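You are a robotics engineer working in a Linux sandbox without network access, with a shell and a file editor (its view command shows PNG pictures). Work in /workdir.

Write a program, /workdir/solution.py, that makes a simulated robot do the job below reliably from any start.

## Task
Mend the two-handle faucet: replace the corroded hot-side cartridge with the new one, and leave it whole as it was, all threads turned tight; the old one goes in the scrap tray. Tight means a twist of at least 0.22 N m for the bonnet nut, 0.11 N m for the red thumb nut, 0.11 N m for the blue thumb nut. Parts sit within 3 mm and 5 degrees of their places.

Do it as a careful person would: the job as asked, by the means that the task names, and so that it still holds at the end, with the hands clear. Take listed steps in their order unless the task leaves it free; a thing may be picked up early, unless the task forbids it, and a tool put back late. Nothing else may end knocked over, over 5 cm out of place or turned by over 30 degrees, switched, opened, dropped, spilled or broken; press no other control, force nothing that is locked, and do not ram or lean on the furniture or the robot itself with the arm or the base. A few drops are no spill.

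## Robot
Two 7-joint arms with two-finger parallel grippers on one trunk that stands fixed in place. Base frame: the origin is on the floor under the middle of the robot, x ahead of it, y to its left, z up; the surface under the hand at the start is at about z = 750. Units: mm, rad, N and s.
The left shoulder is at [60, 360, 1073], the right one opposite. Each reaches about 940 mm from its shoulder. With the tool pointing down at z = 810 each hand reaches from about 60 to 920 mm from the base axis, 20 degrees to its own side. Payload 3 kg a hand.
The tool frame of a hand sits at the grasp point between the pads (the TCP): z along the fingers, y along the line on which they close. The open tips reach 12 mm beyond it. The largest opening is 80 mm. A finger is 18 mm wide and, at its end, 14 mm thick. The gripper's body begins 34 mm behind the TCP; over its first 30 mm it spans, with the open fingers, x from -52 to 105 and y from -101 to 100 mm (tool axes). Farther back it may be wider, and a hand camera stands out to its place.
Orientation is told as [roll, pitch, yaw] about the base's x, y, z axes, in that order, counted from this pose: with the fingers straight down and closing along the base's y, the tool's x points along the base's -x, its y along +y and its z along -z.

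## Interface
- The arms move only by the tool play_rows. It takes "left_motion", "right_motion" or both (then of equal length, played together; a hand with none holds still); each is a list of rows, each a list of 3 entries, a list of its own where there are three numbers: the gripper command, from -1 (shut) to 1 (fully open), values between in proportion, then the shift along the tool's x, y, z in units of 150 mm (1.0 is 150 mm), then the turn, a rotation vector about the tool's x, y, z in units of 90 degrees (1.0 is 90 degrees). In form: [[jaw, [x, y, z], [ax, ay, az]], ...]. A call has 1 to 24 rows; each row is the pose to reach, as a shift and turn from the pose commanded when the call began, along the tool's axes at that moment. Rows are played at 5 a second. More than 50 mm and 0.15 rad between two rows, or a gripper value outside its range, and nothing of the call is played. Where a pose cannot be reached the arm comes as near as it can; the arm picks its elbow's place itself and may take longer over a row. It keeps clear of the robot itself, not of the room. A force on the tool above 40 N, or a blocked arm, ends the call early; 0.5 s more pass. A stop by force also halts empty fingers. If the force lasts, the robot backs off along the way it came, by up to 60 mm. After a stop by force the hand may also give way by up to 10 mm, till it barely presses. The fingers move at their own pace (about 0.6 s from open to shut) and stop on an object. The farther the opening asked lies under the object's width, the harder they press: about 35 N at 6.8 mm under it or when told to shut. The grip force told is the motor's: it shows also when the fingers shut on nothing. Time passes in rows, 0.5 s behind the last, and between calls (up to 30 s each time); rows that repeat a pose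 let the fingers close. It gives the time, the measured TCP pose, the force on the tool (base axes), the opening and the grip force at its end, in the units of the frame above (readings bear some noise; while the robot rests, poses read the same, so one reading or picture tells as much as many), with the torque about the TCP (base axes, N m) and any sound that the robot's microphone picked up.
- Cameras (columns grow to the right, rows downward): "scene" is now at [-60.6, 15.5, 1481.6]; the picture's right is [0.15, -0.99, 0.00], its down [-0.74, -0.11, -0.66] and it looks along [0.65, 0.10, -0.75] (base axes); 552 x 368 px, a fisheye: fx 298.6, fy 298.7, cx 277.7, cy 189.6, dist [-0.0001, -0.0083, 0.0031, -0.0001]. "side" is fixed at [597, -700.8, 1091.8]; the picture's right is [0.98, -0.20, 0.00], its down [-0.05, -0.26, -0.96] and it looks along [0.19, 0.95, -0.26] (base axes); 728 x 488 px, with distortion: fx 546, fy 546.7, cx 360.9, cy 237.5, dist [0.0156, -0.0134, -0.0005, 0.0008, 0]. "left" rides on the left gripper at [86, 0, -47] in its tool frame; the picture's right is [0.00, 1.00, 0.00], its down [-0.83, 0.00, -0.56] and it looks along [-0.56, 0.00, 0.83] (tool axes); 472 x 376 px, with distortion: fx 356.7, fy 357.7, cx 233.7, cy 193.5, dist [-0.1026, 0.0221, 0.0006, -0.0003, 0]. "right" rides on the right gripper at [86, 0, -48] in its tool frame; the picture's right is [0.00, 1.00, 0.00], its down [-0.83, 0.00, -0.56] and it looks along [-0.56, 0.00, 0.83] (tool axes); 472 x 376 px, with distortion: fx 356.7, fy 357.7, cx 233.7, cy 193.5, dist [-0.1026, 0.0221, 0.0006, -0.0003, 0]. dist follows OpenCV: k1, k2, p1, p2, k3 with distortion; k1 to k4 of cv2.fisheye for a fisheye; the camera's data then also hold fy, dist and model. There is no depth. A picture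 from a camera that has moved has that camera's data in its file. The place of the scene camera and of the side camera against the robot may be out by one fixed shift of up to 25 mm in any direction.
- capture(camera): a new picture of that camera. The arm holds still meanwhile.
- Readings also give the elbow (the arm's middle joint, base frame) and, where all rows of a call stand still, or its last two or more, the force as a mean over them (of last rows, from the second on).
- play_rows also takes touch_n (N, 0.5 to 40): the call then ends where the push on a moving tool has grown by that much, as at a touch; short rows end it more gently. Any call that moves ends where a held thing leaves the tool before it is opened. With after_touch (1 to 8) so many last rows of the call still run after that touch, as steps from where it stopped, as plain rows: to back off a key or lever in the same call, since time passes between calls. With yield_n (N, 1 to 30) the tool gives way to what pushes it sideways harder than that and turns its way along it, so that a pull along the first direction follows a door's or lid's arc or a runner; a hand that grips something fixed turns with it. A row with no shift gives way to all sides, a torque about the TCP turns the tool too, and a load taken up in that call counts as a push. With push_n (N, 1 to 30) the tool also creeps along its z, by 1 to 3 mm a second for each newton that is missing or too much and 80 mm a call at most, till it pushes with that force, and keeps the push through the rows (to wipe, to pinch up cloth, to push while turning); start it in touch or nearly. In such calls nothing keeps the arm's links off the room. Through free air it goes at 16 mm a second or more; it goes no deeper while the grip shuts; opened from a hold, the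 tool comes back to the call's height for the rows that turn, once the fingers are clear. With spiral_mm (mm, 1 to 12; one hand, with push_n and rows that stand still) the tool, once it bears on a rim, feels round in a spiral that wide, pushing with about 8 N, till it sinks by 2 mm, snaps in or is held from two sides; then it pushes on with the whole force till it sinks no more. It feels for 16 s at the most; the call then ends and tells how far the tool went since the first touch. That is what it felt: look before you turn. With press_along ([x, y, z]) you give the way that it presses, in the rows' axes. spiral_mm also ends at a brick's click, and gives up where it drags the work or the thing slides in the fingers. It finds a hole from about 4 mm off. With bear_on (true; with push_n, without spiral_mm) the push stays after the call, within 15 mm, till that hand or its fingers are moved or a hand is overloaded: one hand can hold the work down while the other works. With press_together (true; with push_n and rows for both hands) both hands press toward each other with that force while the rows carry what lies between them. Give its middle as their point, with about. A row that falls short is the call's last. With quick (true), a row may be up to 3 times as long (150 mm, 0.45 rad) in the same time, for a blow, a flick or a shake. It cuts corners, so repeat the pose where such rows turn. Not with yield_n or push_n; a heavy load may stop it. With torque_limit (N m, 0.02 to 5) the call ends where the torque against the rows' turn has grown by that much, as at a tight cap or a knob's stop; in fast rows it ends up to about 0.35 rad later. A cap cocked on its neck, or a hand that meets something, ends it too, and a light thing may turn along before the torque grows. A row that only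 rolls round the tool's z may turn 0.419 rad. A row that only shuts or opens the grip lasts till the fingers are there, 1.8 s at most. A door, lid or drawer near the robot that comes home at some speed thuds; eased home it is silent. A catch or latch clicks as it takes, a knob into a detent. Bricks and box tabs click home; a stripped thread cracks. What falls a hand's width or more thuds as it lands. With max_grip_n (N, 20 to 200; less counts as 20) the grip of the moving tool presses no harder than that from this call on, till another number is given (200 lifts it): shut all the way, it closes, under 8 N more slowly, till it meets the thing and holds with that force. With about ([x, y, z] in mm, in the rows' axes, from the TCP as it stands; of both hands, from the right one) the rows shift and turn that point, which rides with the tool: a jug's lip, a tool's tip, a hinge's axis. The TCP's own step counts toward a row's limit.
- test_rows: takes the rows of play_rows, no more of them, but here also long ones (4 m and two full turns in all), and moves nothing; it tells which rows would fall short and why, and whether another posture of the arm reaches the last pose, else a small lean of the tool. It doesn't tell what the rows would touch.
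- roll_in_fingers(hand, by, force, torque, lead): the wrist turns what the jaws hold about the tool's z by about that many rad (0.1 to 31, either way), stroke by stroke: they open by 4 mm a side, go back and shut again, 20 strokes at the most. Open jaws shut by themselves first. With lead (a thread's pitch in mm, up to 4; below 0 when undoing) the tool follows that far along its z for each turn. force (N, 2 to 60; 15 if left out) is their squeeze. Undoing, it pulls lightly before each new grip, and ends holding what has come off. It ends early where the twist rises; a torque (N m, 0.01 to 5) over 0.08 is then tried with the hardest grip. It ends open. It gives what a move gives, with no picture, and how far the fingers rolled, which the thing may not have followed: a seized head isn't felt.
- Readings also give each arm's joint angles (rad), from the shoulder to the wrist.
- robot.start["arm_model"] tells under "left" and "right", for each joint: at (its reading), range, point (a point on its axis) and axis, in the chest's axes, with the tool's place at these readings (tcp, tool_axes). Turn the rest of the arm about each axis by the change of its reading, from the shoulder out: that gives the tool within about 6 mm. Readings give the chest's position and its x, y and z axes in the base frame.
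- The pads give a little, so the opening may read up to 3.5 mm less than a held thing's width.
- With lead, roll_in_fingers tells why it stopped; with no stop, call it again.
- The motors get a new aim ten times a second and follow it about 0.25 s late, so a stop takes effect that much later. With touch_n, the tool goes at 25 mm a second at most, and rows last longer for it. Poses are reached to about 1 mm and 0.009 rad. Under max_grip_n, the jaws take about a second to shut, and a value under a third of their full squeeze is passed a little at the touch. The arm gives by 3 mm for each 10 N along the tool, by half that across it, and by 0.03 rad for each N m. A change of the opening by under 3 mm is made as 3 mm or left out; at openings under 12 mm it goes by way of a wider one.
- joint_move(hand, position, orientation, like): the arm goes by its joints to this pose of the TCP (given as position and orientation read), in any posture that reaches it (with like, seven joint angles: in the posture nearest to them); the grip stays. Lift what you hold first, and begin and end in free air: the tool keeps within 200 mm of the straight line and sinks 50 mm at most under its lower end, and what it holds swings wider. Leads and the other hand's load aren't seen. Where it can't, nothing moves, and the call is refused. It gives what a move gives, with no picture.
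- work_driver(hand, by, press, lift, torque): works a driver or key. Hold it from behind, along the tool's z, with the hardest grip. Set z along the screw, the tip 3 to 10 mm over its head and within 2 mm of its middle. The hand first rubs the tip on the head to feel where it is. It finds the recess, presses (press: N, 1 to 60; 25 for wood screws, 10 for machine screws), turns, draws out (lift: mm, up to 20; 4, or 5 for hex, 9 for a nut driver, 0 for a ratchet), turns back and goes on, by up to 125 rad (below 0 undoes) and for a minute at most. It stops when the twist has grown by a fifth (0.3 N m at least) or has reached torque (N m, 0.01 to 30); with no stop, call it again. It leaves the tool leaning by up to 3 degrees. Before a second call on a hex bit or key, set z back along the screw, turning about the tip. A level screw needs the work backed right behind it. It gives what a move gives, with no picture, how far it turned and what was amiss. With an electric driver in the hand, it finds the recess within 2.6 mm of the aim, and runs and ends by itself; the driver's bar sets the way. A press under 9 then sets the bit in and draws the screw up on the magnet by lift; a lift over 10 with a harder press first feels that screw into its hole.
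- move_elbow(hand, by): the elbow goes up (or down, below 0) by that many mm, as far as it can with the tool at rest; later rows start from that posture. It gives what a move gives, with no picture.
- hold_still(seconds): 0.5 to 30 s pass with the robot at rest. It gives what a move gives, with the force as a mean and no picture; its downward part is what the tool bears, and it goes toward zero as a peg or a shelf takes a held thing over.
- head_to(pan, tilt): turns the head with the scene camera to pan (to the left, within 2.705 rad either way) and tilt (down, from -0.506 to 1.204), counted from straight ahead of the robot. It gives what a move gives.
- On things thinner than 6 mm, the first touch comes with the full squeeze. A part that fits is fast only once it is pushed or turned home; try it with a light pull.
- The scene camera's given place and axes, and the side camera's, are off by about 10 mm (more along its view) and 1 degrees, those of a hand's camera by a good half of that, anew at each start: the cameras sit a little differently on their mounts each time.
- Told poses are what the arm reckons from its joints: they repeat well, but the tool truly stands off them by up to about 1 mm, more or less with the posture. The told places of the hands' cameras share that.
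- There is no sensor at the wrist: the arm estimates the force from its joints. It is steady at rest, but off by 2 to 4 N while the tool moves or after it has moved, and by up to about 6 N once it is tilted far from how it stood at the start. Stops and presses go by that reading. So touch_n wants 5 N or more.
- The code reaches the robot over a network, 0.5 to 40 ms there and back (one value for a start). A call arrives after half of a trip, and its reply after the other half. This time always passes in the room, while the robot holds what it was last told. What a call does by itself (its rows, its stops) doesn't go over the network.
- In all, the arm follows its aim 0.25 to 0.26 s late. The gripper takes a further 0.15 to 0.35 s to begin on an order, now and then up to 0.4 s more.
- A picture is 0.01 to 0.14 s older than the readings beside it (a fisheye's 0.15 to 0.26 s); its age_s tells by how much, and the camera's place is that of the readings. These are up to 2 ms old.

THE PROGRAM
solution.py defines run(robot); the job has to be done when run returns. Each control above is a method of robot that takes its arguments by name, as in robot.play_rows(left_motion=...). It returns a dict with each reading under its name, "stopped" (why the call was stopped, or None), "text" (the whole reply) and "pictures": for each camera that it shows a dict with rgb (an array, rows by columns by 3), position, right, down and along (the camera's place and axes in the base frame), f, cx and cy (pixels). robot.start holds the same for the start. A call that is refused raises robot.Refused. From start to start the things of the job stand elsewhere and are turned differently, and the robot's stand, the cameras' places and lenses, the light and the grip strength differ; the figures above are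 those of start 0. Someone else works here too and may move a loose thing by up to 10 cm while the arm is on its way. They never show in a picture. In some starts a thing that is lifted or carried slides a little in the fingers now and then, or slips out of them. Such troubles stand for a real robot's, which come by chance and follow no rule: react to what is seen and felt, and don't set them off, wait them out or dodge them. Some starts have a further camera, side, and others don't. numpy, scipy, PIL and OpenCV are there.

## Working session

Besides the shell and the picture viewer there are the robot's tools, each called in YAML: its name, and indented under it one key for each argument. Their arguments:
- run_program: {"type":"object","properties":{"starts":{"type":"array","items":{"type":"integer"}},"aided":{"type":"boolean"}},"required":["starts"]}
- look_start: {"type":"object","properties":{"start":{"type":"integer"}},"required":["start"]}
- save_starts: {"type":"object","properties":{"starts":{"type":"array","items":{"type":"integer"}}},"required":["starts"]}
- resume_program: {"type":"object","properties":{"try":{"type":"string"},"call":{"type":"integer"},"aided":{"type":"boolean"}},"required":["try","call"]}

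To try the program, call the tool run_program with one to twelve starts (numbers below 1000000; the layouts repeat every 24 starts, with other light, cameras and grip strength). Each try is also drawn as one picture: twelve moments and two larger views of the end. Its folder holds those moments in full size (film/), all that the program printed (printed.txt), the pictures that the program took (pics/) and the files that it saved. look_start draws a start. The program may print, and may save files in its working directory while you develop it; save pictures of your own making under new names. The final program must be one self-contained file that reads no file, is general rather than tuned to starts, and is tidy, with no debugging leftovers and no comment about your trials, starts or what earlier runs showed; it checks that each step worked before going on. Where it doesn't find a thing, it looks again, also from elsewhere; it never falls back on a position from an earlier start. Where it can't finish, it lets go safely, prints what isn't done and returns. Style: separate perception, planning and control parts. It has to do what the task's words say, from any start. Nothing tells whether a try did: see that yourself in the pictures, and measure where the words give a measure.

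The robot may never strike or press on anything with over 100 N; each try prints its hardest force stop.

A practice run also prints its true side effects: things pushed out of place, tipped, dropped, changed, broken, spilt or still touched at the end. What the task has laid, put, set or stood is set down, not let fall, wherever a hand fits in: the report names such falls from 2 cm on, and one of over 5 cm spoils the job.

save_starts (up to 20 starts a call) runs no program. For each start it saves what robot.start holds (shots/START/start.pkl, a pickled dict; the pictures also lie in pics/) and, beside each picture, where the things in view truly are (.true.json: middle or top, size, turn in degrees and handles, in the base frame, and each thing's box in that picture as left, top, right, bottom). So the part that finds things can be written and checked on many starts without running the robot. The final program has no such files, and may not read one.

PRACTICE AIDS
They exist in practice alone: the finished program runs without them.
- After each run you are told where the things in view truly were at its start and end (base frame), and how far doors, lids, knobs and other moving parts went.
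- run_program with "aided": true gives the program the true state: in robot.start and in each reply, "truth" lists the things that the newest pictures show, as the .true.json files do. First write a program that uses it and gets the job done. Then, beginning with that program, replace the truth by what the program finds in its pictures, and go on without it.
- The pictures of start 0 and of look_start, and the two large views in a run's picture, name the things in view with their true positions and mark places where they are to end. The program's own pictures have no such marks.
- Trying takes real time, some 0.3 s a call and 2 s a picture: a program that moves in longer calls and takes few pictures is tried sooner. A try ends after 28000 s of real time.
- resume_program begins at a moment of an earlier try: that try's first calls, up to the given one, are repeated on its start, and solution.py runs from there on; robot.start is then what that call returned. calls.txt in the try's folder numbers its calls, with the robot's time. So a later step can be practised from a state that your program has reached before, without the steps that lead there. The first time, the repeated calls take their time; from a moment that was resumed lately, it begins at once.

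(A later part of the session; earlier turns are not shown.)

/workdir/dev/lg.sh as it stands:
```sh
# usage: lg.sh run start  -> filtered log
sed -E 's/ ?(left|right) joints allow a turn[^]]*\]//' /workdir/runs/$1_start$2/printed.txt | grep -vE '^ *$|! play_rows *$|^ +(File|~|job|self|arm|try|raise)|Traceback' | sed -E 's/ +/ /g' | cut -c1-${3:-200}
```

```bash
cd /workdir; for s in 60 61 63 65 67; do echo "=== $s"; bash dev/lg.sh 023 $s 200 | awk '/DROP/{f=1} f' | grep -vE 'stroke|STEP' | head -48; done
```

```text
=== 60
 88.0 #60 DROP red thumb nut [749.3 167.6 895.5]
 89.5 #61 ! play_rows heard: thud
 89.5 #61 T red thumb(399,350,12 y116 t9)
 91.2 #62 T red thumb(497,248,11 y-37 t86)
 92.3 #63 X set_down Trouble the red thumb nut has slipped out of the fingers
While trying to take off the red thumb nut: the red thumb nut has slipped out of the fingers.
 101.4 #67 T corroded (773,162,838 y-90 t0)
 101.4 #67 best_match S1red [773.5 160.9 869. ] 4 -> ([773.5 160.9 869. ],0.00) p12
 103.2 #69 best_match S3brass [751. 296.2 754. ] 15 -> ([751. 296.7 754. ],0.78) p13
 116.6 #77 best_lie red thumb nut -> (None,0.00) p17
 128.1 #85 best_lie red thumb nut -> (Lie[728.5 -44.1 819.7]l95b-5,0.06) p21
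 142.0 #93 best_lie red thumb nut -> (Lie[721. -59. 832.9]l153b-62,0.04) p25
 155.1 #101 best_lie red thumb nut -> (Lie[732.7 148.1 769.3]l130b79,0.02) p29
 166.9 #109 best_lie red thumb nut -> (None,0.00) p33
 177.7 #117 best_lie red thumb nut -> (Lie[728.6 155.2 780.3]l26b79,0.03) p37
 190.6 #125 best_lie red thumb nut -> (Lie[738.9 177.1 774.5]l102b-111,0.01) p41
 201.8 #133 best_lie red thumb nut -> (None,0.00) p45
 214.2 #141 best_lie red thumb nut -> (Lie[ 767. -116.6 803.2]l100b88,0.39) p49
 232.9 #149 best_lie red thumb nut -> (Lie[ 756.4 -119.7 808.5]l102b-85,0.29) p53
 247.4 #157 best_lie red thumb nut -> (Lie[ 687. -127.8 773.5]l58b100,0.39) p57
 264.3 #165 best_lie red thumb nut -> (Lie[ 684.7 -126.4 763.9]l91b149,0.40) p61
 264.3 #165 X search Trouble the red thumb nut is nowhere to be seen
While trying to take off the red thumb nut: the red thumb nut is nowhere to be seen.
 276.4 #169 best_match S1red [773.5 160.9 869. ] 4 -> ([773.5 160.9 869. ],0.00) p62
 278.2 #171 best_match S3brass [751. 296.7 754. ] 15 -> ([750.9 296.4 754. ],0.79) p63
 290.5 #179 best_lie red thumb nut -> (None,0.00) p67
 301.1 #187 best_lie red thumb nut -> (Lie[732.5 -43.8 818.9]l151b57,0.05) p71
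 314.7 #195 best_lie red thumb nut -> (Lie[737.2 -25.7 868.7]l146b159,0.04) p75
 328.1 #203 best_lie red thumb nut -> (Lie[729.1 155.4 784.5]l87b-107,0.02) p79
 341.5 #211 best_lie red thumb nut -> (Lie[740.3 177.4 774.3]l75b72,0.01) p83
 353.6 #219 best_lie red thumb nut -> (Lie[728.7 155.1 780. ]l25b81,0.03) p87
 367.2 #227 best_lie red thumb nut -> (Lie[738.9 177.2 774.6]l103b-112,0.01) p91
 378.7 #235 best_lie red thumb nut -> (None,0.00) p95
 391.0 #243 best_lie red thumb nut -> (Lie[ 765. -116.2 804.3]l101b89,0.40) p99
 410.2 #251 best_lie red thumb nut -> (Lie[ 784.9 -137.2 783. ]l49b1,0.30) p103
 425.2 #259 best_lie red thumb nut -> (Lie[ 687. -128.2 773.1]l52b95,0.40) p107
 441.9 #267 best_lie red thumb nut -> (Lie[ 685.1 -125.6 764. ]l92b150,0.40) p111
 441.9 #267 X search Trouble the red thumb nut is nowhere to be seen
While trying to take off the red thumb nut: the red thumb nut is nowhere to be seen.
 453.6 #271 best_match S1red [773.5 160.9 869. ] 4 -> ([773.5 160.9 869. ],0.00) p112
 455.4 #273 best_match S3brass [750.9 296.4 754. ] 15 -> ([750.7 296.5 754. ],0.78) p113
 469.4 #281 best_lie red thumb nut -> (None,0.00) p117
 480.0 #289 best_lie red thumb nut -> (Lie[732.3 -43.8 818.9]l153b58,0.05) p121
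 492.1 #297 best_lie red thumb nut -> (Lie[736.9 -25.8 868.9]l147b157,0.04) p125
 504.9 #305 best_lie red thumb nut -> (Lie[744.5 145.7 770.2]l86b138,0.01) p129
 518.2 #313 best_lie red thumb nut -> (None,0.00) p133
 529.2 #321 best_lie red thumb nut -> (Lie[728.9 155.2 780.2]l25b81,0.03) p137
 542.9 #329 best_lie red thumb nut -> (Lie[738.9 177.4 774.4]l102b-112,0.01) p141
=== 61
 113.2 #76 DROP handle [736.1 191.6 895.4]
 114.6 #77 T faucet ha(735,193,808 y-94 t26)
 118.2 #79 X set_down Trouble the handle has slipped out of the fingers
While trying to take off the handle: the handle has slipped out of the fingers.
 126.1 #83 best_match S2white [772.9 162.3 839. ] 4 -> ([772.9 162.3 839. ],0.00) p14
 127.9 #85 best_match S3brass [764.1 313.1 754. ] 15 -> ([764.2 313.3 754. ],0.76) p15
 129.9 #87 best_match S1red [636.3 199.2 750. ] 15 -> ([636.5 198.5 750. ],0.89) p16
 142.5 #95 best_lie handle -> (Lie[734.2 193.4 809. ]l26b135,0.72) p20
 166.9 #103 best_lie handle -> (Lie[734.2 193.4 808.4]l26b135,0.76) p24
 166.9 #103 search L handle -> Lie[734.2 193.4 808.4]l26b135 
 178.4 #107 sink L 796.49 -> 21.25 pt=[739. 189.5 817.7] e=[0.4 0. 0.2] gap=59.2 F=[-1. 0.1 1.2]
 178.4 #107 X close_on Trouble something is in the way of the fingers at the handle
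While trying to take off the handle: something is in the way of the fingers at the handle.
 188.2 #112 best_match S2white [772.9 162.3 839. ] 4 -> ([772.9 162.3 839. ],0.00) p25
 189.9 #114 best_match S3brass [764.2 313.3 754. ] 15 -> ([764. 313.4 754. ],0.77) p26
 191.9 #116 best_match S1red [636.5 198.5 750. ] 15 -> ([636.7 198.5 750. ],0.88) p27
 204.4 #124 best_lie handle -> (Lie[734.1 193.4 809.1]l26b135,0.71) p31
 230.9 #132 best_lie handle -> (Lie[734.1 193.2 807.9]l26b134,0.76) p35
 230.9 #132 search L handle -> Lie[734.1 193.2 807.9]l26b134 
 241.4 #136 sink L 795.97 -> 20.55 pt=[739. 188.8 816.5] e=[ 1. -0. 0.] gap=57.7 F=[ 0.7 -1.4 1.5]
 241.4 #136 X close_on Trouble something is in the way of the fingers at the handle
While trying to take off the handle: something is in the way of the fingers at the handle.
 252.4 #141 best_match S2white [772.9 162.3 839. ] 4 -> ([772.9 162.3 839. ],0.00) p36
 254.2 #143 best_match S3brass [764. 313.4 754. ] 15 -> ([764.2 313.1 754. ],0.76) p37
 256.2 #145 best_match S1red [636.7 198.5 750. ] 15 -> ([636.5 198.7 750. ],0.88) p38
 269.6 #153 best_lie handle -> (Lie[734.3 193.2 809. ]l26b135,0.71) p42
 294.6 #161 best_lie handle -> (Lie[734. 193.3 808.3]l26b135,0.76) p46
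 294.6 #161 search L handle -> Lie[734. 193.3 808.3]l26b135 
 306.0 #165 sink L 796.40 -> 20.65 pt=[738.5 188.9 817. ] e=[ 0.2 -0.4 0. ] gap=57.4 F=[0.7 0. 0.8]
 306.0 #165 X close_on Trouble something is in the way of the fingers at the handle
While trying to take off the handle: something is in the way of the fingers at the handle.
 315.3 #170 best_match S2white [772.9 162.3 839. ] 4 -> ([772.9 162.3 839. ],0.00) p47
 317.1 #172 best_match S3brass [764.2 313.1 754. ] 15 -> ([763.8 313.3 754. ],0.77) p48
 319.0 #174 best_match S1red [636.5 198.7 750. ] 15 -> ([636.6 198.8 750. ],0.89) p49
 331.7 #182 best_lie handle -> (Lie[734.2 193.2 809.2]l26b135,0.71) p53
 357.3 #190 best_lie handle -> (Lie[734. 193.4 808.2]l26b134,0.76) p57
 357.3 #190 search L handle -> Lie[734. 193.4 808.2]l26b134 
 368.4 #194 sink L 796.32 -> 20.85 pt=[738.1 189.7 817.2] e=[0.2 0.3 0. ] gap=58.6 F=[-0.3 0.2 2.1]
 368.4 #194 X close_on Trouble something is in the way of the fingers at the handle
While trying to take off the handle: something is in the way of the fingers at the handle.
 378.1 #199 best_match S2white [772.9 162.3 839. ] 4 -> ([772.9 162.3 839. ],0.00) p58
 379.9 #201 best_match S3brass [763.8 313.3 754. ] 15 -> ([764. 313.5 754. ],0.77) p59
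 381.8 #203 best_match S1red [636.6 198.8 750. ] 15 -> ([636.2 198.7 750. ],0.89) p60
 394.9 #211 best_lie handle -> (Lie[733.9 193.1 809. ]l26b134,0.71) p64
 425.1 #219 best_lie handle -> (Lie[733.9 193.3 808.2]l26b134,0.76) p68
 425.1 #219 search L handle -> Lie[733.9 193.3 808.2]l26b134 
 436.2 #223 sink L 796.32 -> 20.75 pt=[738.1 188.9 817.1] e=[-0.3 0. 0. ] gap=58.9 F=[-0.8 0. 2.5]
 436.2 #223 X close_on Trouble something is in the way of the fingers at the handle
=== 63
 286.7 #186 DROP bonnet nut [735.7 227.8 850.9]
 287.9 #187 T bonnet nu(719,263,759 y98 t180)
 291.4 #189 X set_down Trouble the bonnet nut has slipped out of the fingers
While trying to take off the bonnet nut: the bonnet nut has slipped out of the fingers.
 302.1 #194 best_match S2brass [773. 161.8 812.5] 4 -> ([773. 161.8 812.5],0.00) p18
 306.1 #196 best_match S3brass [779.8 312.9 754. ] 15 -> ([780.1 312.9 754. ],0.83) p19
 308.1 #198 best_match S1red [637.6 199. 750. ] 15 -> ([637.7 198.7 750. ],0.88) p20
 309.3 #200 best_match S2white [637.8 270.1 750. ] 15 -> ([637.9 270. 750. ],0.80) p21
 310.6 #202 best_match S3 [638.6 340.4 750. ] 15 -> ([638.4 340. 750. ],0.80) p22
 324.2 #210 best_lie bonnet nut -> (Lie[719.6 262.2 759. ]l176b-23,0.69) p26
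 348.0 #218 best_lie bonnet nut -> (Lie[719.2 262.4 759. ]l178b-16,0.72) p30
 348.0 #218 search L bonnet nut -> Lie[719.2 262.4 759. ]l178b-16 
 356.9 #221 sink L 768.03 -> -0.30 pt=[719.1 262.6 767.7] e=[ 0.1 0.1 -0.3] gap=43.2 F=[-0.3 -0.6 1.3]
 358.2 #222 close_on L G(bonnet nut,P[718.9 262.5 768. ]y14t-15,w35/43) -> None pt=[718.9 262.6 768. ] e=[ 0.1 0.2 -0.4] gap=35.1 F=[-0.4 -0.5 1.4] off=[1.4 0.1 3.9]
 363.8 #224 T bonnet nu(626,223,849 y-15 t121)
 365.8 #225 T bonnet nu(593,200,844 y-61 t97)
 373.2 #227 sink L 769.34 -> 0.12 pt=[584.7 195.3 769.5] e=[-0.8 -0.2 0. ] gap=35.1 F=[-4.4 -0.8 3.3]
 373.2 #227 T bonnet nu(593,200,769 y-61 t90)
 376.3 #229 set_down L -> None P[585.4 195.4 907.6]y-150t68
 379.0 #231 T bonnet nu(595,195,768 y-61 t90)
 388.2 #237 best_lie bonnet nut -> (Lie[594.6 195.1 769.2]l91b29,0.68) p34
 406.5 #245 best_lie bonnet nut -> (Lie[594.8 195.1 769.1]l90b29,0.71) p38
 406.5 #245 search L bonnet nut -> Lie[594.8 195.1 769.1]l90b29 
 414.4 #248 sink L 769.17 -> 0.40 pt=[587.2 191.1 769.6] e=[0.3 0.4 0.4] gap=50.2 F=[0.1 0.6 1.4]
 415.9 #249 close_on L G(bonnet nut,P[586.9 190.7 769.2]y-151t-15,w35/50) -> None pt=[586.7 191. 769.2] e=[-0.4 0.2 0.3] gap=35.4 F=[-0.2 1.1 1.4] off=[-7.5 0. 5.9]
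 419.6 #251 T bonnet nu(594,201,820 y-35 t7)
 424.7 #253 sink L 753.62 -> 18.31 pt=[592.6 199.2 771.9] e=[ 0.5 -0.2 -0. ] gap=35.4 F=[-3.7 0.7 4.4]
 424.7 #253 T bonnet nu(595,200,781 y-35 t7)
 427.8 #255 set_down L -> None P[592.1 199.4 898.6]y-150t68
 430.5 #257 T bonnet nu(590,199,759 y-45 t0)
 439.6 #263 best_lie bonnet nut -> (Lie[589.9 198.6 759.9]l0b70,0.80) p42
 457.8 #271 best_lie bonnet nut -> (Lie[590.1 198.7 759.8]l0b60,0.81) p46
 457.8 #271 search L bonnet nut -> Lie[590.1 198.7 759.8]l0b60 
 463.2 #274 best_match S3green [773. 161.8 802. ] 8 -> ([773.2 161.7 802. ],0.63) p47
 468.0 #276 sink L 801.95 -> 0.05 pt=[774. 162. 802.] e=[0.8 0.3 0. ] gap=26.4 F=[1.3 0.5 2.2]
 469.5 #277 close_on L G(old cartridge,P[773.2 161.7 802. ]y-90t0,w11/26) 20.00 -> None pt=[773.3 161.7 802. ] e=[ 0.1 -0.3 -0.1] gap=11.6 F=[ 0.3 -1.3 0.2] off=[ 0.3 0. 47.9]
 471.0 #279 pulls_free L -> True pt=[773.3 161.8 807.7] e=[ 0.1 -0.2 -0.4] gap=11.6 F=[-1. -0.2 0.6]
 471.0 #279 T corroded (773,162,844 y-90 t0)
 476.6 #281 T corroded (618,-35,851 y-90 t0)
 477.9 #282 T corroded (638,-89,831 y-90 t0)
 482.6 #283 sink L 749.95 -> -0.20 pt=[638.5 -90.3 749.8] e=[ 0.8 -0.3 0. ] gap=11.6 F=[ 0.6 -0.7 1.4]
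 482.6 #283 T corroded (639,-90,787 y-90 t0)
 485.5 #285 set_down L -> None P[637.7 -90. 859. ]y-90t0
 486.4 #288 best_match S3green [637.7 -90. 750. ] 15 -> ([638.6 -90.3 750. ],0.76) p48
 487.3 #292 best_match S3green [638.6 -90.3 750. ] 15 -> ([638.3 -90. 750. ],0.77) p49
 495.8 #296 best_match S3green [638.3 -90. 750. ] 30 -> ([641.9 -96.3 750. ],0.67) p50
 497.3 #298 best_match S3green [641.9 -96.3 750. ] 30 -> ([640.3 -93.1 750. ],0.75) p51
 500.6 #300 best_match S3green [638.7 -95.2 750. ] 30 -> ([634.8 -90.1 750. ],0.75) p52
=== 65
 367.5 #241 DROP old cartridge [ 697.4 -144. 794.5]
 368.6 #242 T corroded (778,-146,763 y-93 t99)
 371.3 #244 X set_down Trouble the old cartridge has slipped out of the fingers
While trying to put the old cartridge in the scrap tray: the old cartridge has slipped out of the fingers.
 380.7 #250 spot_vessel scrap tray 750.75 -> ([ 745.2 -185.8 754.8],86.83,True) 
 393.3 #258 best_lie old cartridge -> (Lie[ 779.1 -148.1 763.4]l99b-1,0.68) p35
 409.2 #266 best_lie old cartridge -> (Lie[ 778.5 -148.1 763.7]l99b-0,0.71) p39
 409.2 #266 search R old cartridge -> Lie[ 778.5 -148.1 763.7]l99b-0 
While trying to put the old cartridge in the scrap tray: the fingers cannot get at the old cartridge.
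 423.6 #271 spot_vessel scrap tray 750.75 -> ([ 745.7 -185.6 754.8],86.82,True) 
 437.1 #279 best_lie old cartridge -> (Lie[ 778.8 -148. 763.4]l99b-0,0.65) p44
 453.6 #287 best_lie old cartridge -> (Lie[ 778.5 -147.9 763.4]l99b-0,0.70) p48
 453.6 #287 search R old cartridge -> Lie[ 778.5 -147.9 763.4]l99b-0 
While trying to put the old cartridge in the scrap tray: the fingers cannot get at the old cartridge.
 467.0 #292 spot_vessel scrap tray 750.75 -> ([ 745.4 -185.3 754.8],87.07,True) 
 479.5 #300 best_lie old cartridge -> (Lie[ 779. -147.5 762.9]l99b-0,0.65) p53
 496.2 #308 best_lie old cartridge -> (Lie[ 778.7 -147.7 763.6]l99b-0,0.70) p57
 496.2 #308 search R old cartridge -> Lie[ 778.7 -147.7 763.6]l99b-0 
While trying to put the old cartridge in the scrap tray: the fingers cannot get at the old cartridge.
 509.5 #313 spot_vessel scrap tray 750.75 -> ([ 744.8 -185.9 754.8],86.86,True) 
 512.6 #314 ! play_rows right hand out of reach, approached as far as the arm can: row 13 (row 13: joint 1, 7 at its end (1 is at the shoulder); short by 28.0 mm and 0.122 rad)
 512.6 #314 X search Trouble the right arm cannot reach that far
While trying to put the old cartridge in the scrap tray: the right arm cannot reach that far.
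 521.3 #319 spot_vessel scrap tray 750.75 -> ([ 744.8 -185.3 754.8],86.83,True) 
 524.6 #320 ! play_rows right hand out of reach, approached as far as the arm can: row 13 (row 13: joint 1, 7 at its end (1 is at the shoulder); short by 28.0 mm and 0.122 rad)
 524.6 #320 X search Trouble the right arm cannot reach that far
While trying to put the old cartridge in the scrap tray: the right arm cannot reach that far.
Not done: put the old cartridge in the scrap tray; fit the new cartridge; fit the bonnet nut; fit the trim cover; fit the handle; fit the red thumb nut; make sure that the blue thumb nut is tight.
 529.1 #322 END rt=1509
=== 67
 434.5 #278 DROP bonnet nut [755.8 138.9 895. ]
 435.6 #279 T bonnet nu(725,236,772 y-169 t90)
 439.8 #281 X insert Trouble the bonnet nut has slipped out of the fingers
While trying to fit the bonnet nut: the bonnet nut has slipped out of the fingers.
 449.4 #285 best_match S2brass [771.2 112. 812.4] 4 -> ([776.2 116.4 812.4],0.34) p39
 453.8 #287 best_match S1red [635.2 150.6 749.9] 15 -> ([635.2 150.8 749.9],0.85) p40
 455.0 #289 best_match S2white [637.3 221.5 749.9] 15 -> ([637.2 221.6 749.9],0.78) p41
 456.2 #291 best_match S3 [636.3 290.5 749.9] 15 -> ([635.4 291. 749.9],0.81) p42
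 462.0 #293 best_match S3brass [771.2 112. 801.9] 8 -> ([771.4 112.3 801.9],0.62) p43
 473.6 #301 best_lie bonnet nut -> (Lie[724. 236.4 770.6]l91b-79,0.74) p47
 500.5 #309 best_lie bonnet nut -> (Lie[724.3 236.6 770.9]l90b-79,0.79) p51
 500.5 #309 search L bonnet nut -> Lie[724.3 236.6 770.9]l90b-79 
 510.6 #312 sink L 770.94 -> -0.67 pt=[722.4 245. 770.3] e=[-0.2 -0.4 -0.7] gap=33.1 F=[-1. 0.3 0.9]
 512.3 #313 close_on L G(bonnet nut,P[722.5 245.4 770.9]y-4t0,w18/33) -> None pt=[722.5 245.2 770.9] e=[-0.3 -0.2 -0.3] gap=17.7 F=[-0.5 -0.6 1.9] off=[ 2. 8.7 -0.3]
 512.3 #314 T bonnet nu(725,237,772 y176 t90)
 516.2 #315 T bonnet nu(636,350,815 y-90 t90)
 521.0 #316 sink L 767.34 -> -0.47 pt=[627.3 347.9 766.9] e=[-0.1 0.2 0. ] gap=17.4 F=[ 0. -0.1 1.4]
 521.0 #316 T bonnet nu(636,350,767 y-90 t90)
 524.0 #318 set_down L -> None P[627.4 347.8 907.4]y90t-2
 535.4 #326 best_lie bonnet nut -> (Lie[635. 351.3 766.5]l92b0,0.63) p55
 552.4 #334 best_lie bonnet nut -> (Lie[635.1 351.2 766.8]l90b0,0.68) p59
 552.4 #334 search L bonnet nut -> Lie[635.1 351.2 766.8]l90b0 
 560.7 #337 sink L 766.86 -> -0.08 pt=[626.2 350.7 766.8] e=[ 0.1 -0.5 -0.1] gap=32.5 F=[ 0.2 -0.2 1. ]
 562.5 #338 close_on L G(bonnet nut,P[626.1 351.1 766.9]y75t0,w18/33) -> None pt=[626.3 351.1 766.9] e=[ 0.1 -0.4 -0.1] gap=17.4 F=[ 0.3 -0.2 1. ] off=[ 2. 8.7 -0.2]
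 562.5 #339 T bonnet nu(635,352,768 y-105 t89)
 564.3 #340 T bonnet nu(636,350,810 y-90 t89)
 568.7 #341 sink L 767.34 -> -0.65 pt=[627. 347.6 766.7] e=[-0.4 -0.2 0. ] gap=17.4 F=[-0.8 0.8 1.6]
 568.7 #341 T bonnet nu(636,350,768 y-90 t89)
 571.9 #343 set_down L -> None P[627.4 347.8 907.2]y90t-2
 583.1 #351 best_lie bonnet nut -> (Lie[634.7 352.4 766.9]l91b0,0.63) p63
 601.2 #359 best_lie bonnet nut -> (Lie[634.6 352.1 767.5]l91b-1,0.68) p67
 601.2 #359 search L bonnet nut -> Lie[634.6 352.1 767.5]l91b-1 
 608.4 #362 sink L 767.67 -> -0.09 pt=[626.2 351.8 767.6] e=[ 0.6 -0.4 -0.1] gap=32.5 F=[-0.3 -1.3 1.3]
 611.9 #364 X close_on Trouble the bonnet nut is not between the fingers
While trying to fit the bonnet nut: the bonnet nut is not between the fingers.
 622.0 #368 ! play_rows heard: thud, thud
 622.0 #369 best_match S2brass [771.4 112.3 812.4] 4 -> ([775.9 116.5 812.4],0.35) p68
 626.4 #371 T bonnet nu(655,205,17 y141 t90)
 626.4 #371 best_match S1red [635.2 150.8 749.9] 15 -> ([635. 151. 749.9],0.84) p69
 627.6 #373 best_match S2white [637.2 221.6 749.9] 15 -> ([637.4 221.7 749.9],0.79) p70
 628.9 #375 best_match S3 [635.4 291. 749.9] 15 -> ([635.6 290.7 749.9],0.81) p71
 633.1 #377 best_match S3brass [771.4 112.3 801.9] 8 -> ([771.6 112.1 801.9],0.61) p72
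 644.3 #385 best_lie bonnet nut -> (Lie[537.9 462.6 789.3]l81b-180,0.29) p76
 663.6 #393 best_lie bonnet nut -> (Lie[533.7 495.4 763.6]l97b2,0.30) p80
 678.3 #401 best_lie bonnet nut -> (Lie[743.3 180.8 778.6]l76b-87,0.40) p84
 699.6 #409 best_lie bonnet nut -> (Lie[727.7 145.7 795.9]l93b-2,0.39) p88
 713.6 #417 best_lie bonnet nut -> (Lie[731.9 146.2 775.5]l179b-163,0.41) p92
 735.5 #425 best_lie bonnet nut -> (Lie[733.7 150.5 776.4]l84b87,0.44) p96
```

```bash
cd /workdir; for s in 63 ; do echo "=== $s"; bash dev/lg.sh 023 $s 200 | awk '/#300 /{f=1} f' | grep -vE 'stroke' | head -60; done;  for s in 62 64 66 68 69 70 71; do echo "=== $s"; bash dev/lg.sh 023 $s 170 | grep -E 'DROP|While|search|Not done|mended|spiral|END| ! |Error' | head -30; done
```

```text
=== 63
 500.6 #300 best_match S3green [638.7 -95.2 750. ] 30 -> ([634.8 -90.1 750. ],0.75) p52
 501.8 #302 best_match S3green [639.3 -90.7 750. ] 10 -> ([639.9 -89.8 750. ],0.78) p53
 504.4 #304 best_match S3green [639.4 -90.7 750. ] 10 -> ([638.9 -90.4 750. ],0.84) p54
 505.6 #306 best_match S3green [639.2 -90.6 750. ] 10 -> ([639. -90.7 750. ],0.82) p55
 507.6 #308 best_match S3green [639.2 -90.6 750. ] 10 -> ([638.9 -90.6 750. ],0.72) p56
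 507.6 #308 finish 749.95 -> 0.27 mount=[ 0.5 -0.3 9.5] [0.7 0.8 0.4] foot=[639.2 -90.7 750. ]
 513.0 #310 spot_vessel scrap tray 749.95 -> ([ 735.7 -181.2 754. ],89.85,True) 
 514.7 #312 best_match S3green [639.2 -90.7 750. ] 15 -> ([639.4 -90.8 750. ],0.76) p58
 520.9 #315 sink R 749.95 -> -0.05 pt=[639.3 -90.6 749.9] e=[-0.1 0.2 -0.1] gap=26.7 F=[ 0. -0.5 2.7]
 522.5 #316 close_on R G(old cartridge,P[639.4 -90.8 750. ]y0t0,w11/26) -> None pt=[639.4 -90.5 750. ] e=[ 0.1 0.3 -0.1] gap=11.6 F=[-0.6 -0.7 5.4] off=[ 0.1 0. 47.9]
 525.7 #318 T corroded (735,-181,828 y-90 t0)
 529.6 #319 sink R 753.95 -> 0.10 pt=[ 735.4 -181.5 754.1] e=[-0.3 -0.3 0. ] gap=11.6 F=[-1.4 -0.3 3.3]
 529.6 #319 T corroded (735,-181,791 y-90 t0)
 532.4 #321 set_down R -> None P[ 735.7 -181.2 859. ]y0t0
 533.6 #323 best_match S3green [ 735.7 -181.2 754. ] 15 -> ([ 735.2 -182.4 754. ],0.77) p59
 536.8 #324 STEP fit the new cartridge rt=1490
 541.5 #326 best_match S3brass [773.2 161.7 802. ] 8 -> ([772.9 161.2 802. ],0.83) p60
 543.1 #329 best_match S3brass [780.1 312.9 754. ] 15 -> ([779.6 312.5 754. ],0.80) p61
 545.3 #332 best_match S3brass [779.6 312.5 754. ] 6 -> ([779.8 312.5 754. ],0.82) p62
 549.9 #334 sink L 753.95 -> -0.05 pt=[780.1 312.8 753.9] e=[ 0.3 0.3 -0.1] gap=26.4 F=[-0.6 -0.7 1.4]
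 551.7 #335 close_on L G(new cartridge,P[779.8 312.5 754. ]y-90t0,w11/26) -> None pt=[780.3 312.5 754. ] e=[0.5 0.3 0.3] gap=11.6 F=[-0.9 -2.6 3. ] off=[-0.3 0. 48.3]
 555.0 #336 T new cartr(773,162,877 y13 t0)
 557.1 #337 T new cartr(773,161,859 y13 t0)
 560.1 #338 sink L 801.95 -> -0.10 pt=[773.3 160.9 801.9] e=[ 0.3 -0.2 -0. ] gap=11.3 F=[-0.3 -0.7 1.6]
 560.1 #338 T new cartr(773,161,839 y12 t0)
 560.1 #338 insert L new cartridge -90.11 -> None pt=[773.3 160.9 801.9] e=[ 0.3 -0.2 -0. ] gap=11.3 F=[-0.3 -0.7 1.6] off=[-0.3 0. 48.3]
 563.3 #342 best_match S3brass [772.9 161.2 802. ] 8 -> ([772.9 162.1 802. ],0.67) p63
 563.3 #342 STEP fit the bonnet nut rt=1538
 571.7 #345 best_match S3brass [772.9 162.1 802. ] 8 -> ([773.3 162.5 802. ],0.65) p64
 573.9 #348 best_match S2brass [590. 198.7 750. ] 15 -> ([590.4 198.9 750. ],0.93) p65
 576.0 #351 best_match S2brass [590.4 198.9 750. ] 6 -> ([590.3 199.1 750. ],0.83) p66
 581.3 #354 sink L 749.95 -> 8.59 pt=[590.3 198.4 758.5] e=[-0. -0.9 0. ] gap=50.5 F=[-2.2 0. 2.7]
 581.3 #354 X close_on Trouble something is in the way of the fingers at the bonnet nut
While trying to fit the bonnet nut: something is in the way of the fingers at the bonnet nut.
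 586.7 #357 STEP fit the bonnet nut rt=1574
 591.8 #359 best_match S2brass [773.3 162.5 812.5] 4 -> ([768.7 167.2 812.5],0.34) p67
 596.2 #361 best_match S1red [637.7 198.7 750. ] 15 -> ([637.4 198.9 750. ],0.85) p68
 597.4 #363 best_match S2white [637.9 270. 750. ] 15 -> ([638. 270.3 750. ],0.80) p69
 598.5 #365 best_match S3 [638.4 340. 750. ] 15 -> ([638.5 340. 750. ],0.79) p70
 603.8 #367 best_match S3brass [773.3 162.5 802. ] 8 -> ([773.1 162.5 802. ],0.66) p71
 615.5 #375 best_lie bonnet nut -> (Lie[590.2 198.7 759.9]l0b116,0.79) p75
 635.9 #383 best_lie bonnet nut -> (Lie[590.1 198.6 759.8]l0b91,0.80) p79
 635.9 #383 search L bonnet nut -> Lie[590.1 198.6 759.8]l0b91 
 640.5 #386 best_match S2brass [590.1 198.6 750. ] 6 -> ([590.5 198.8 750. ],0.79) p80
 645.6 #389 sink L 749.95 -> 8.99 pt=[590.9 199.5 758.9] e=[0.4 0.7 0. ] gap=49.9 F=[-0.3 1.4 1.6]
 645.6 #389 X close_on Trouble something is in the way of the fingers at the bonnet nut
While trying to fit the bonnet nut: something is in the way of the fingers at the bonnet nut.
 651.0 #392 STEP fit the bonnet nut rt=1691
 655.7 #394 best_match S2brass [773.1 162.5 812.5] 4 -> ([768.3 166.1 812.5],0.37) p81
 660.2 #396 best_match S1red [637.4 198.9 750. ] 15 -> ([638.1 198.6 750. ],0.85) p82
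 661.4 #398 best_match S2white [638. 270.3 750. ] 15 -> ([638.4 270.5 750. ],0.81) p83
 662.6 #400 best_match S3 [638.5 340. 750. ] 15 -> ([638.4 340. 750. ],0.79) p84
 667.9 #402 best_match S3brass [773.1 162.5 802. ] 8 -> ([773. 162.5 802. ],0.67) p85
 679.6 #410 best_lie bonnet nut -> (Lie[590.1 198.6 759.9]l1b70,0.79) p89
 699.5 #418 best_lie bonnet nut -> (Lie[590.2 198.6 759.7]l0b119,0.81) p93
 699.5 #418 search L bonnet nut -> Lie[590.2 198.6 759.7]l0b119 
 703.9 #421 best_match S2brass [590.2 198.6 750. ] 6 -> ([590.2 198.9 750. ],0.79) p94
 708.9 #424 sink L 749.95 -> 8.59 pt=[591.1 199.8 758.5] e=[1. 1. 0.] gap=50.2 F=[-1.9 1.4 2.5]
 708.9 #424 X close_on Trouble something is in the way of the fingers at the bonnet nut
While trying to fit the bonnet nut: something is in the way of the fingers at the bonnet nut.
=== 62
 138.8 #92 DROP trim cover [756.4 188.9 894.6]
 140.2 #93 ! play_rows heard: thud
While trying to take off the trim cover: the trim cover has slipped out of the fingers.
 217.4 #121 search L trim cover -> Lie[729.1 290.6 778.7]l90b10 
 297.3 #146 search L trim cover -> Lie[613.2 331.9 774. ]l90b90 
 382.9 #173 search L trim cover -> Lie[584.3 338.1 766.3]l1b57 
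 951.8 #566 search L trim cover -> Lie[655.5 340.4 766.3]l1b99 
The faucet is mended and the old cartridge is in the scrap tray.
1156.3 #718 END rt=3381
=== 64
 326.4 #203 DROP old cartridge [742.8 148.8 839.7]
While trying to take off the old cartridge: the old cartridge has slipped out of the fingers.
 382.4 #237 search L old cartridge -> Lie[696.2 150.4 787.6]l0b105 
 444.3 #264 search L old cartridge -> Lie[639.7 -93.6 787.9]l0b-119 
The faucet is mended and the old cartridge is in the scrap tray.
 972.5 #679 END rt=2782
=== 66
 402.7 #260 DROP new cartridge [769.7 224.4 822.2]
While trying to fit the new cartridge: the new cartridge has slipped out of the fingers.
 479.1 #294 search L new cartridge -> Lie[705.9 246.4 758.2]l97b156 
 552.5 #321 search L new cartridge -> Lie[604.5 228.3 785.2]l1b-88 
The faucet is mended and the old cartridge is in the scrap tray.
1016.2 #695 END rt=2844
=== 68
 661.0 #482 DROP trim cover [713.6 239.1 846.8]
While trying to fit the trim cover: the trim cover has slipped out of the fingers.
 738.9 #512 search L trim cover -> Lie[701.2 229.9 766.1]l0b160 
The faucet is mended and the old cartridge is in the scrap tray.
 940.5 #663 END rt=2865
=== 69
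 695.7 #503 DROP handle [750.4 131.6 894.5]
While trying to fit the handle: the handle has slipped out of the fingers.
 754.2 #530 search L handle -> Lie[697. 178.2 772.8]l90b-38 
 805.5 #555 search L handle -> Lie[642.7 213.3 771.6]l91b0 
 864.1 #582 search L handle -> Lie[614.3 221.9 764.2]l0b41 
 921.2 #613 ! play_rows the left tool went since the first touch: [-1.7, 0.2, -4.8] stopped in row 3 (left hand): it sank and bears again, or is held from two sides; the 
 921.2 #613 spiral_in L -> None pt=[774.7 112.4 868.3] e=[-0. 0. 0.] gap=21.0 F=[ 3.3 -0.2 -1. ]
The faucet is mended and the old cartridge is in the scrap tray.
1046.1 #718 END rt=2950
=== 70
While trying to fit the bonnet nut: the bonnet nut jams on its thread.
 874.5 #632 DROP red thumb nut [761. 65.3 896.1]
While trying to fit the red thumb nut: the red thumb nut has slipped out of the fingers.
 916.9 #657 search L red thumb nut -> Lie[759.8 65.3 875.1]l0b105 
The faucet is mended and the old cartridge is in the scrap tray.
1063.3 #781 END rt=3322
=== 71
 395.8 #259 DROP new cartridge [772.6 127. 839.8]
While trying to fit the new cartridge: the new cartridge has slipped out of the fingers.
 470.5 #293 search L new cartridge -> Lie[774.9 208.3 767. ]l72b86 
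 534.8 #318 search L new cartridge -> Lie[605.9 180.8 785.7]l1b-155 
The faucet is mended and the old cartridge is in the scrap tray.
1008.4 #694 END rt=2860
```

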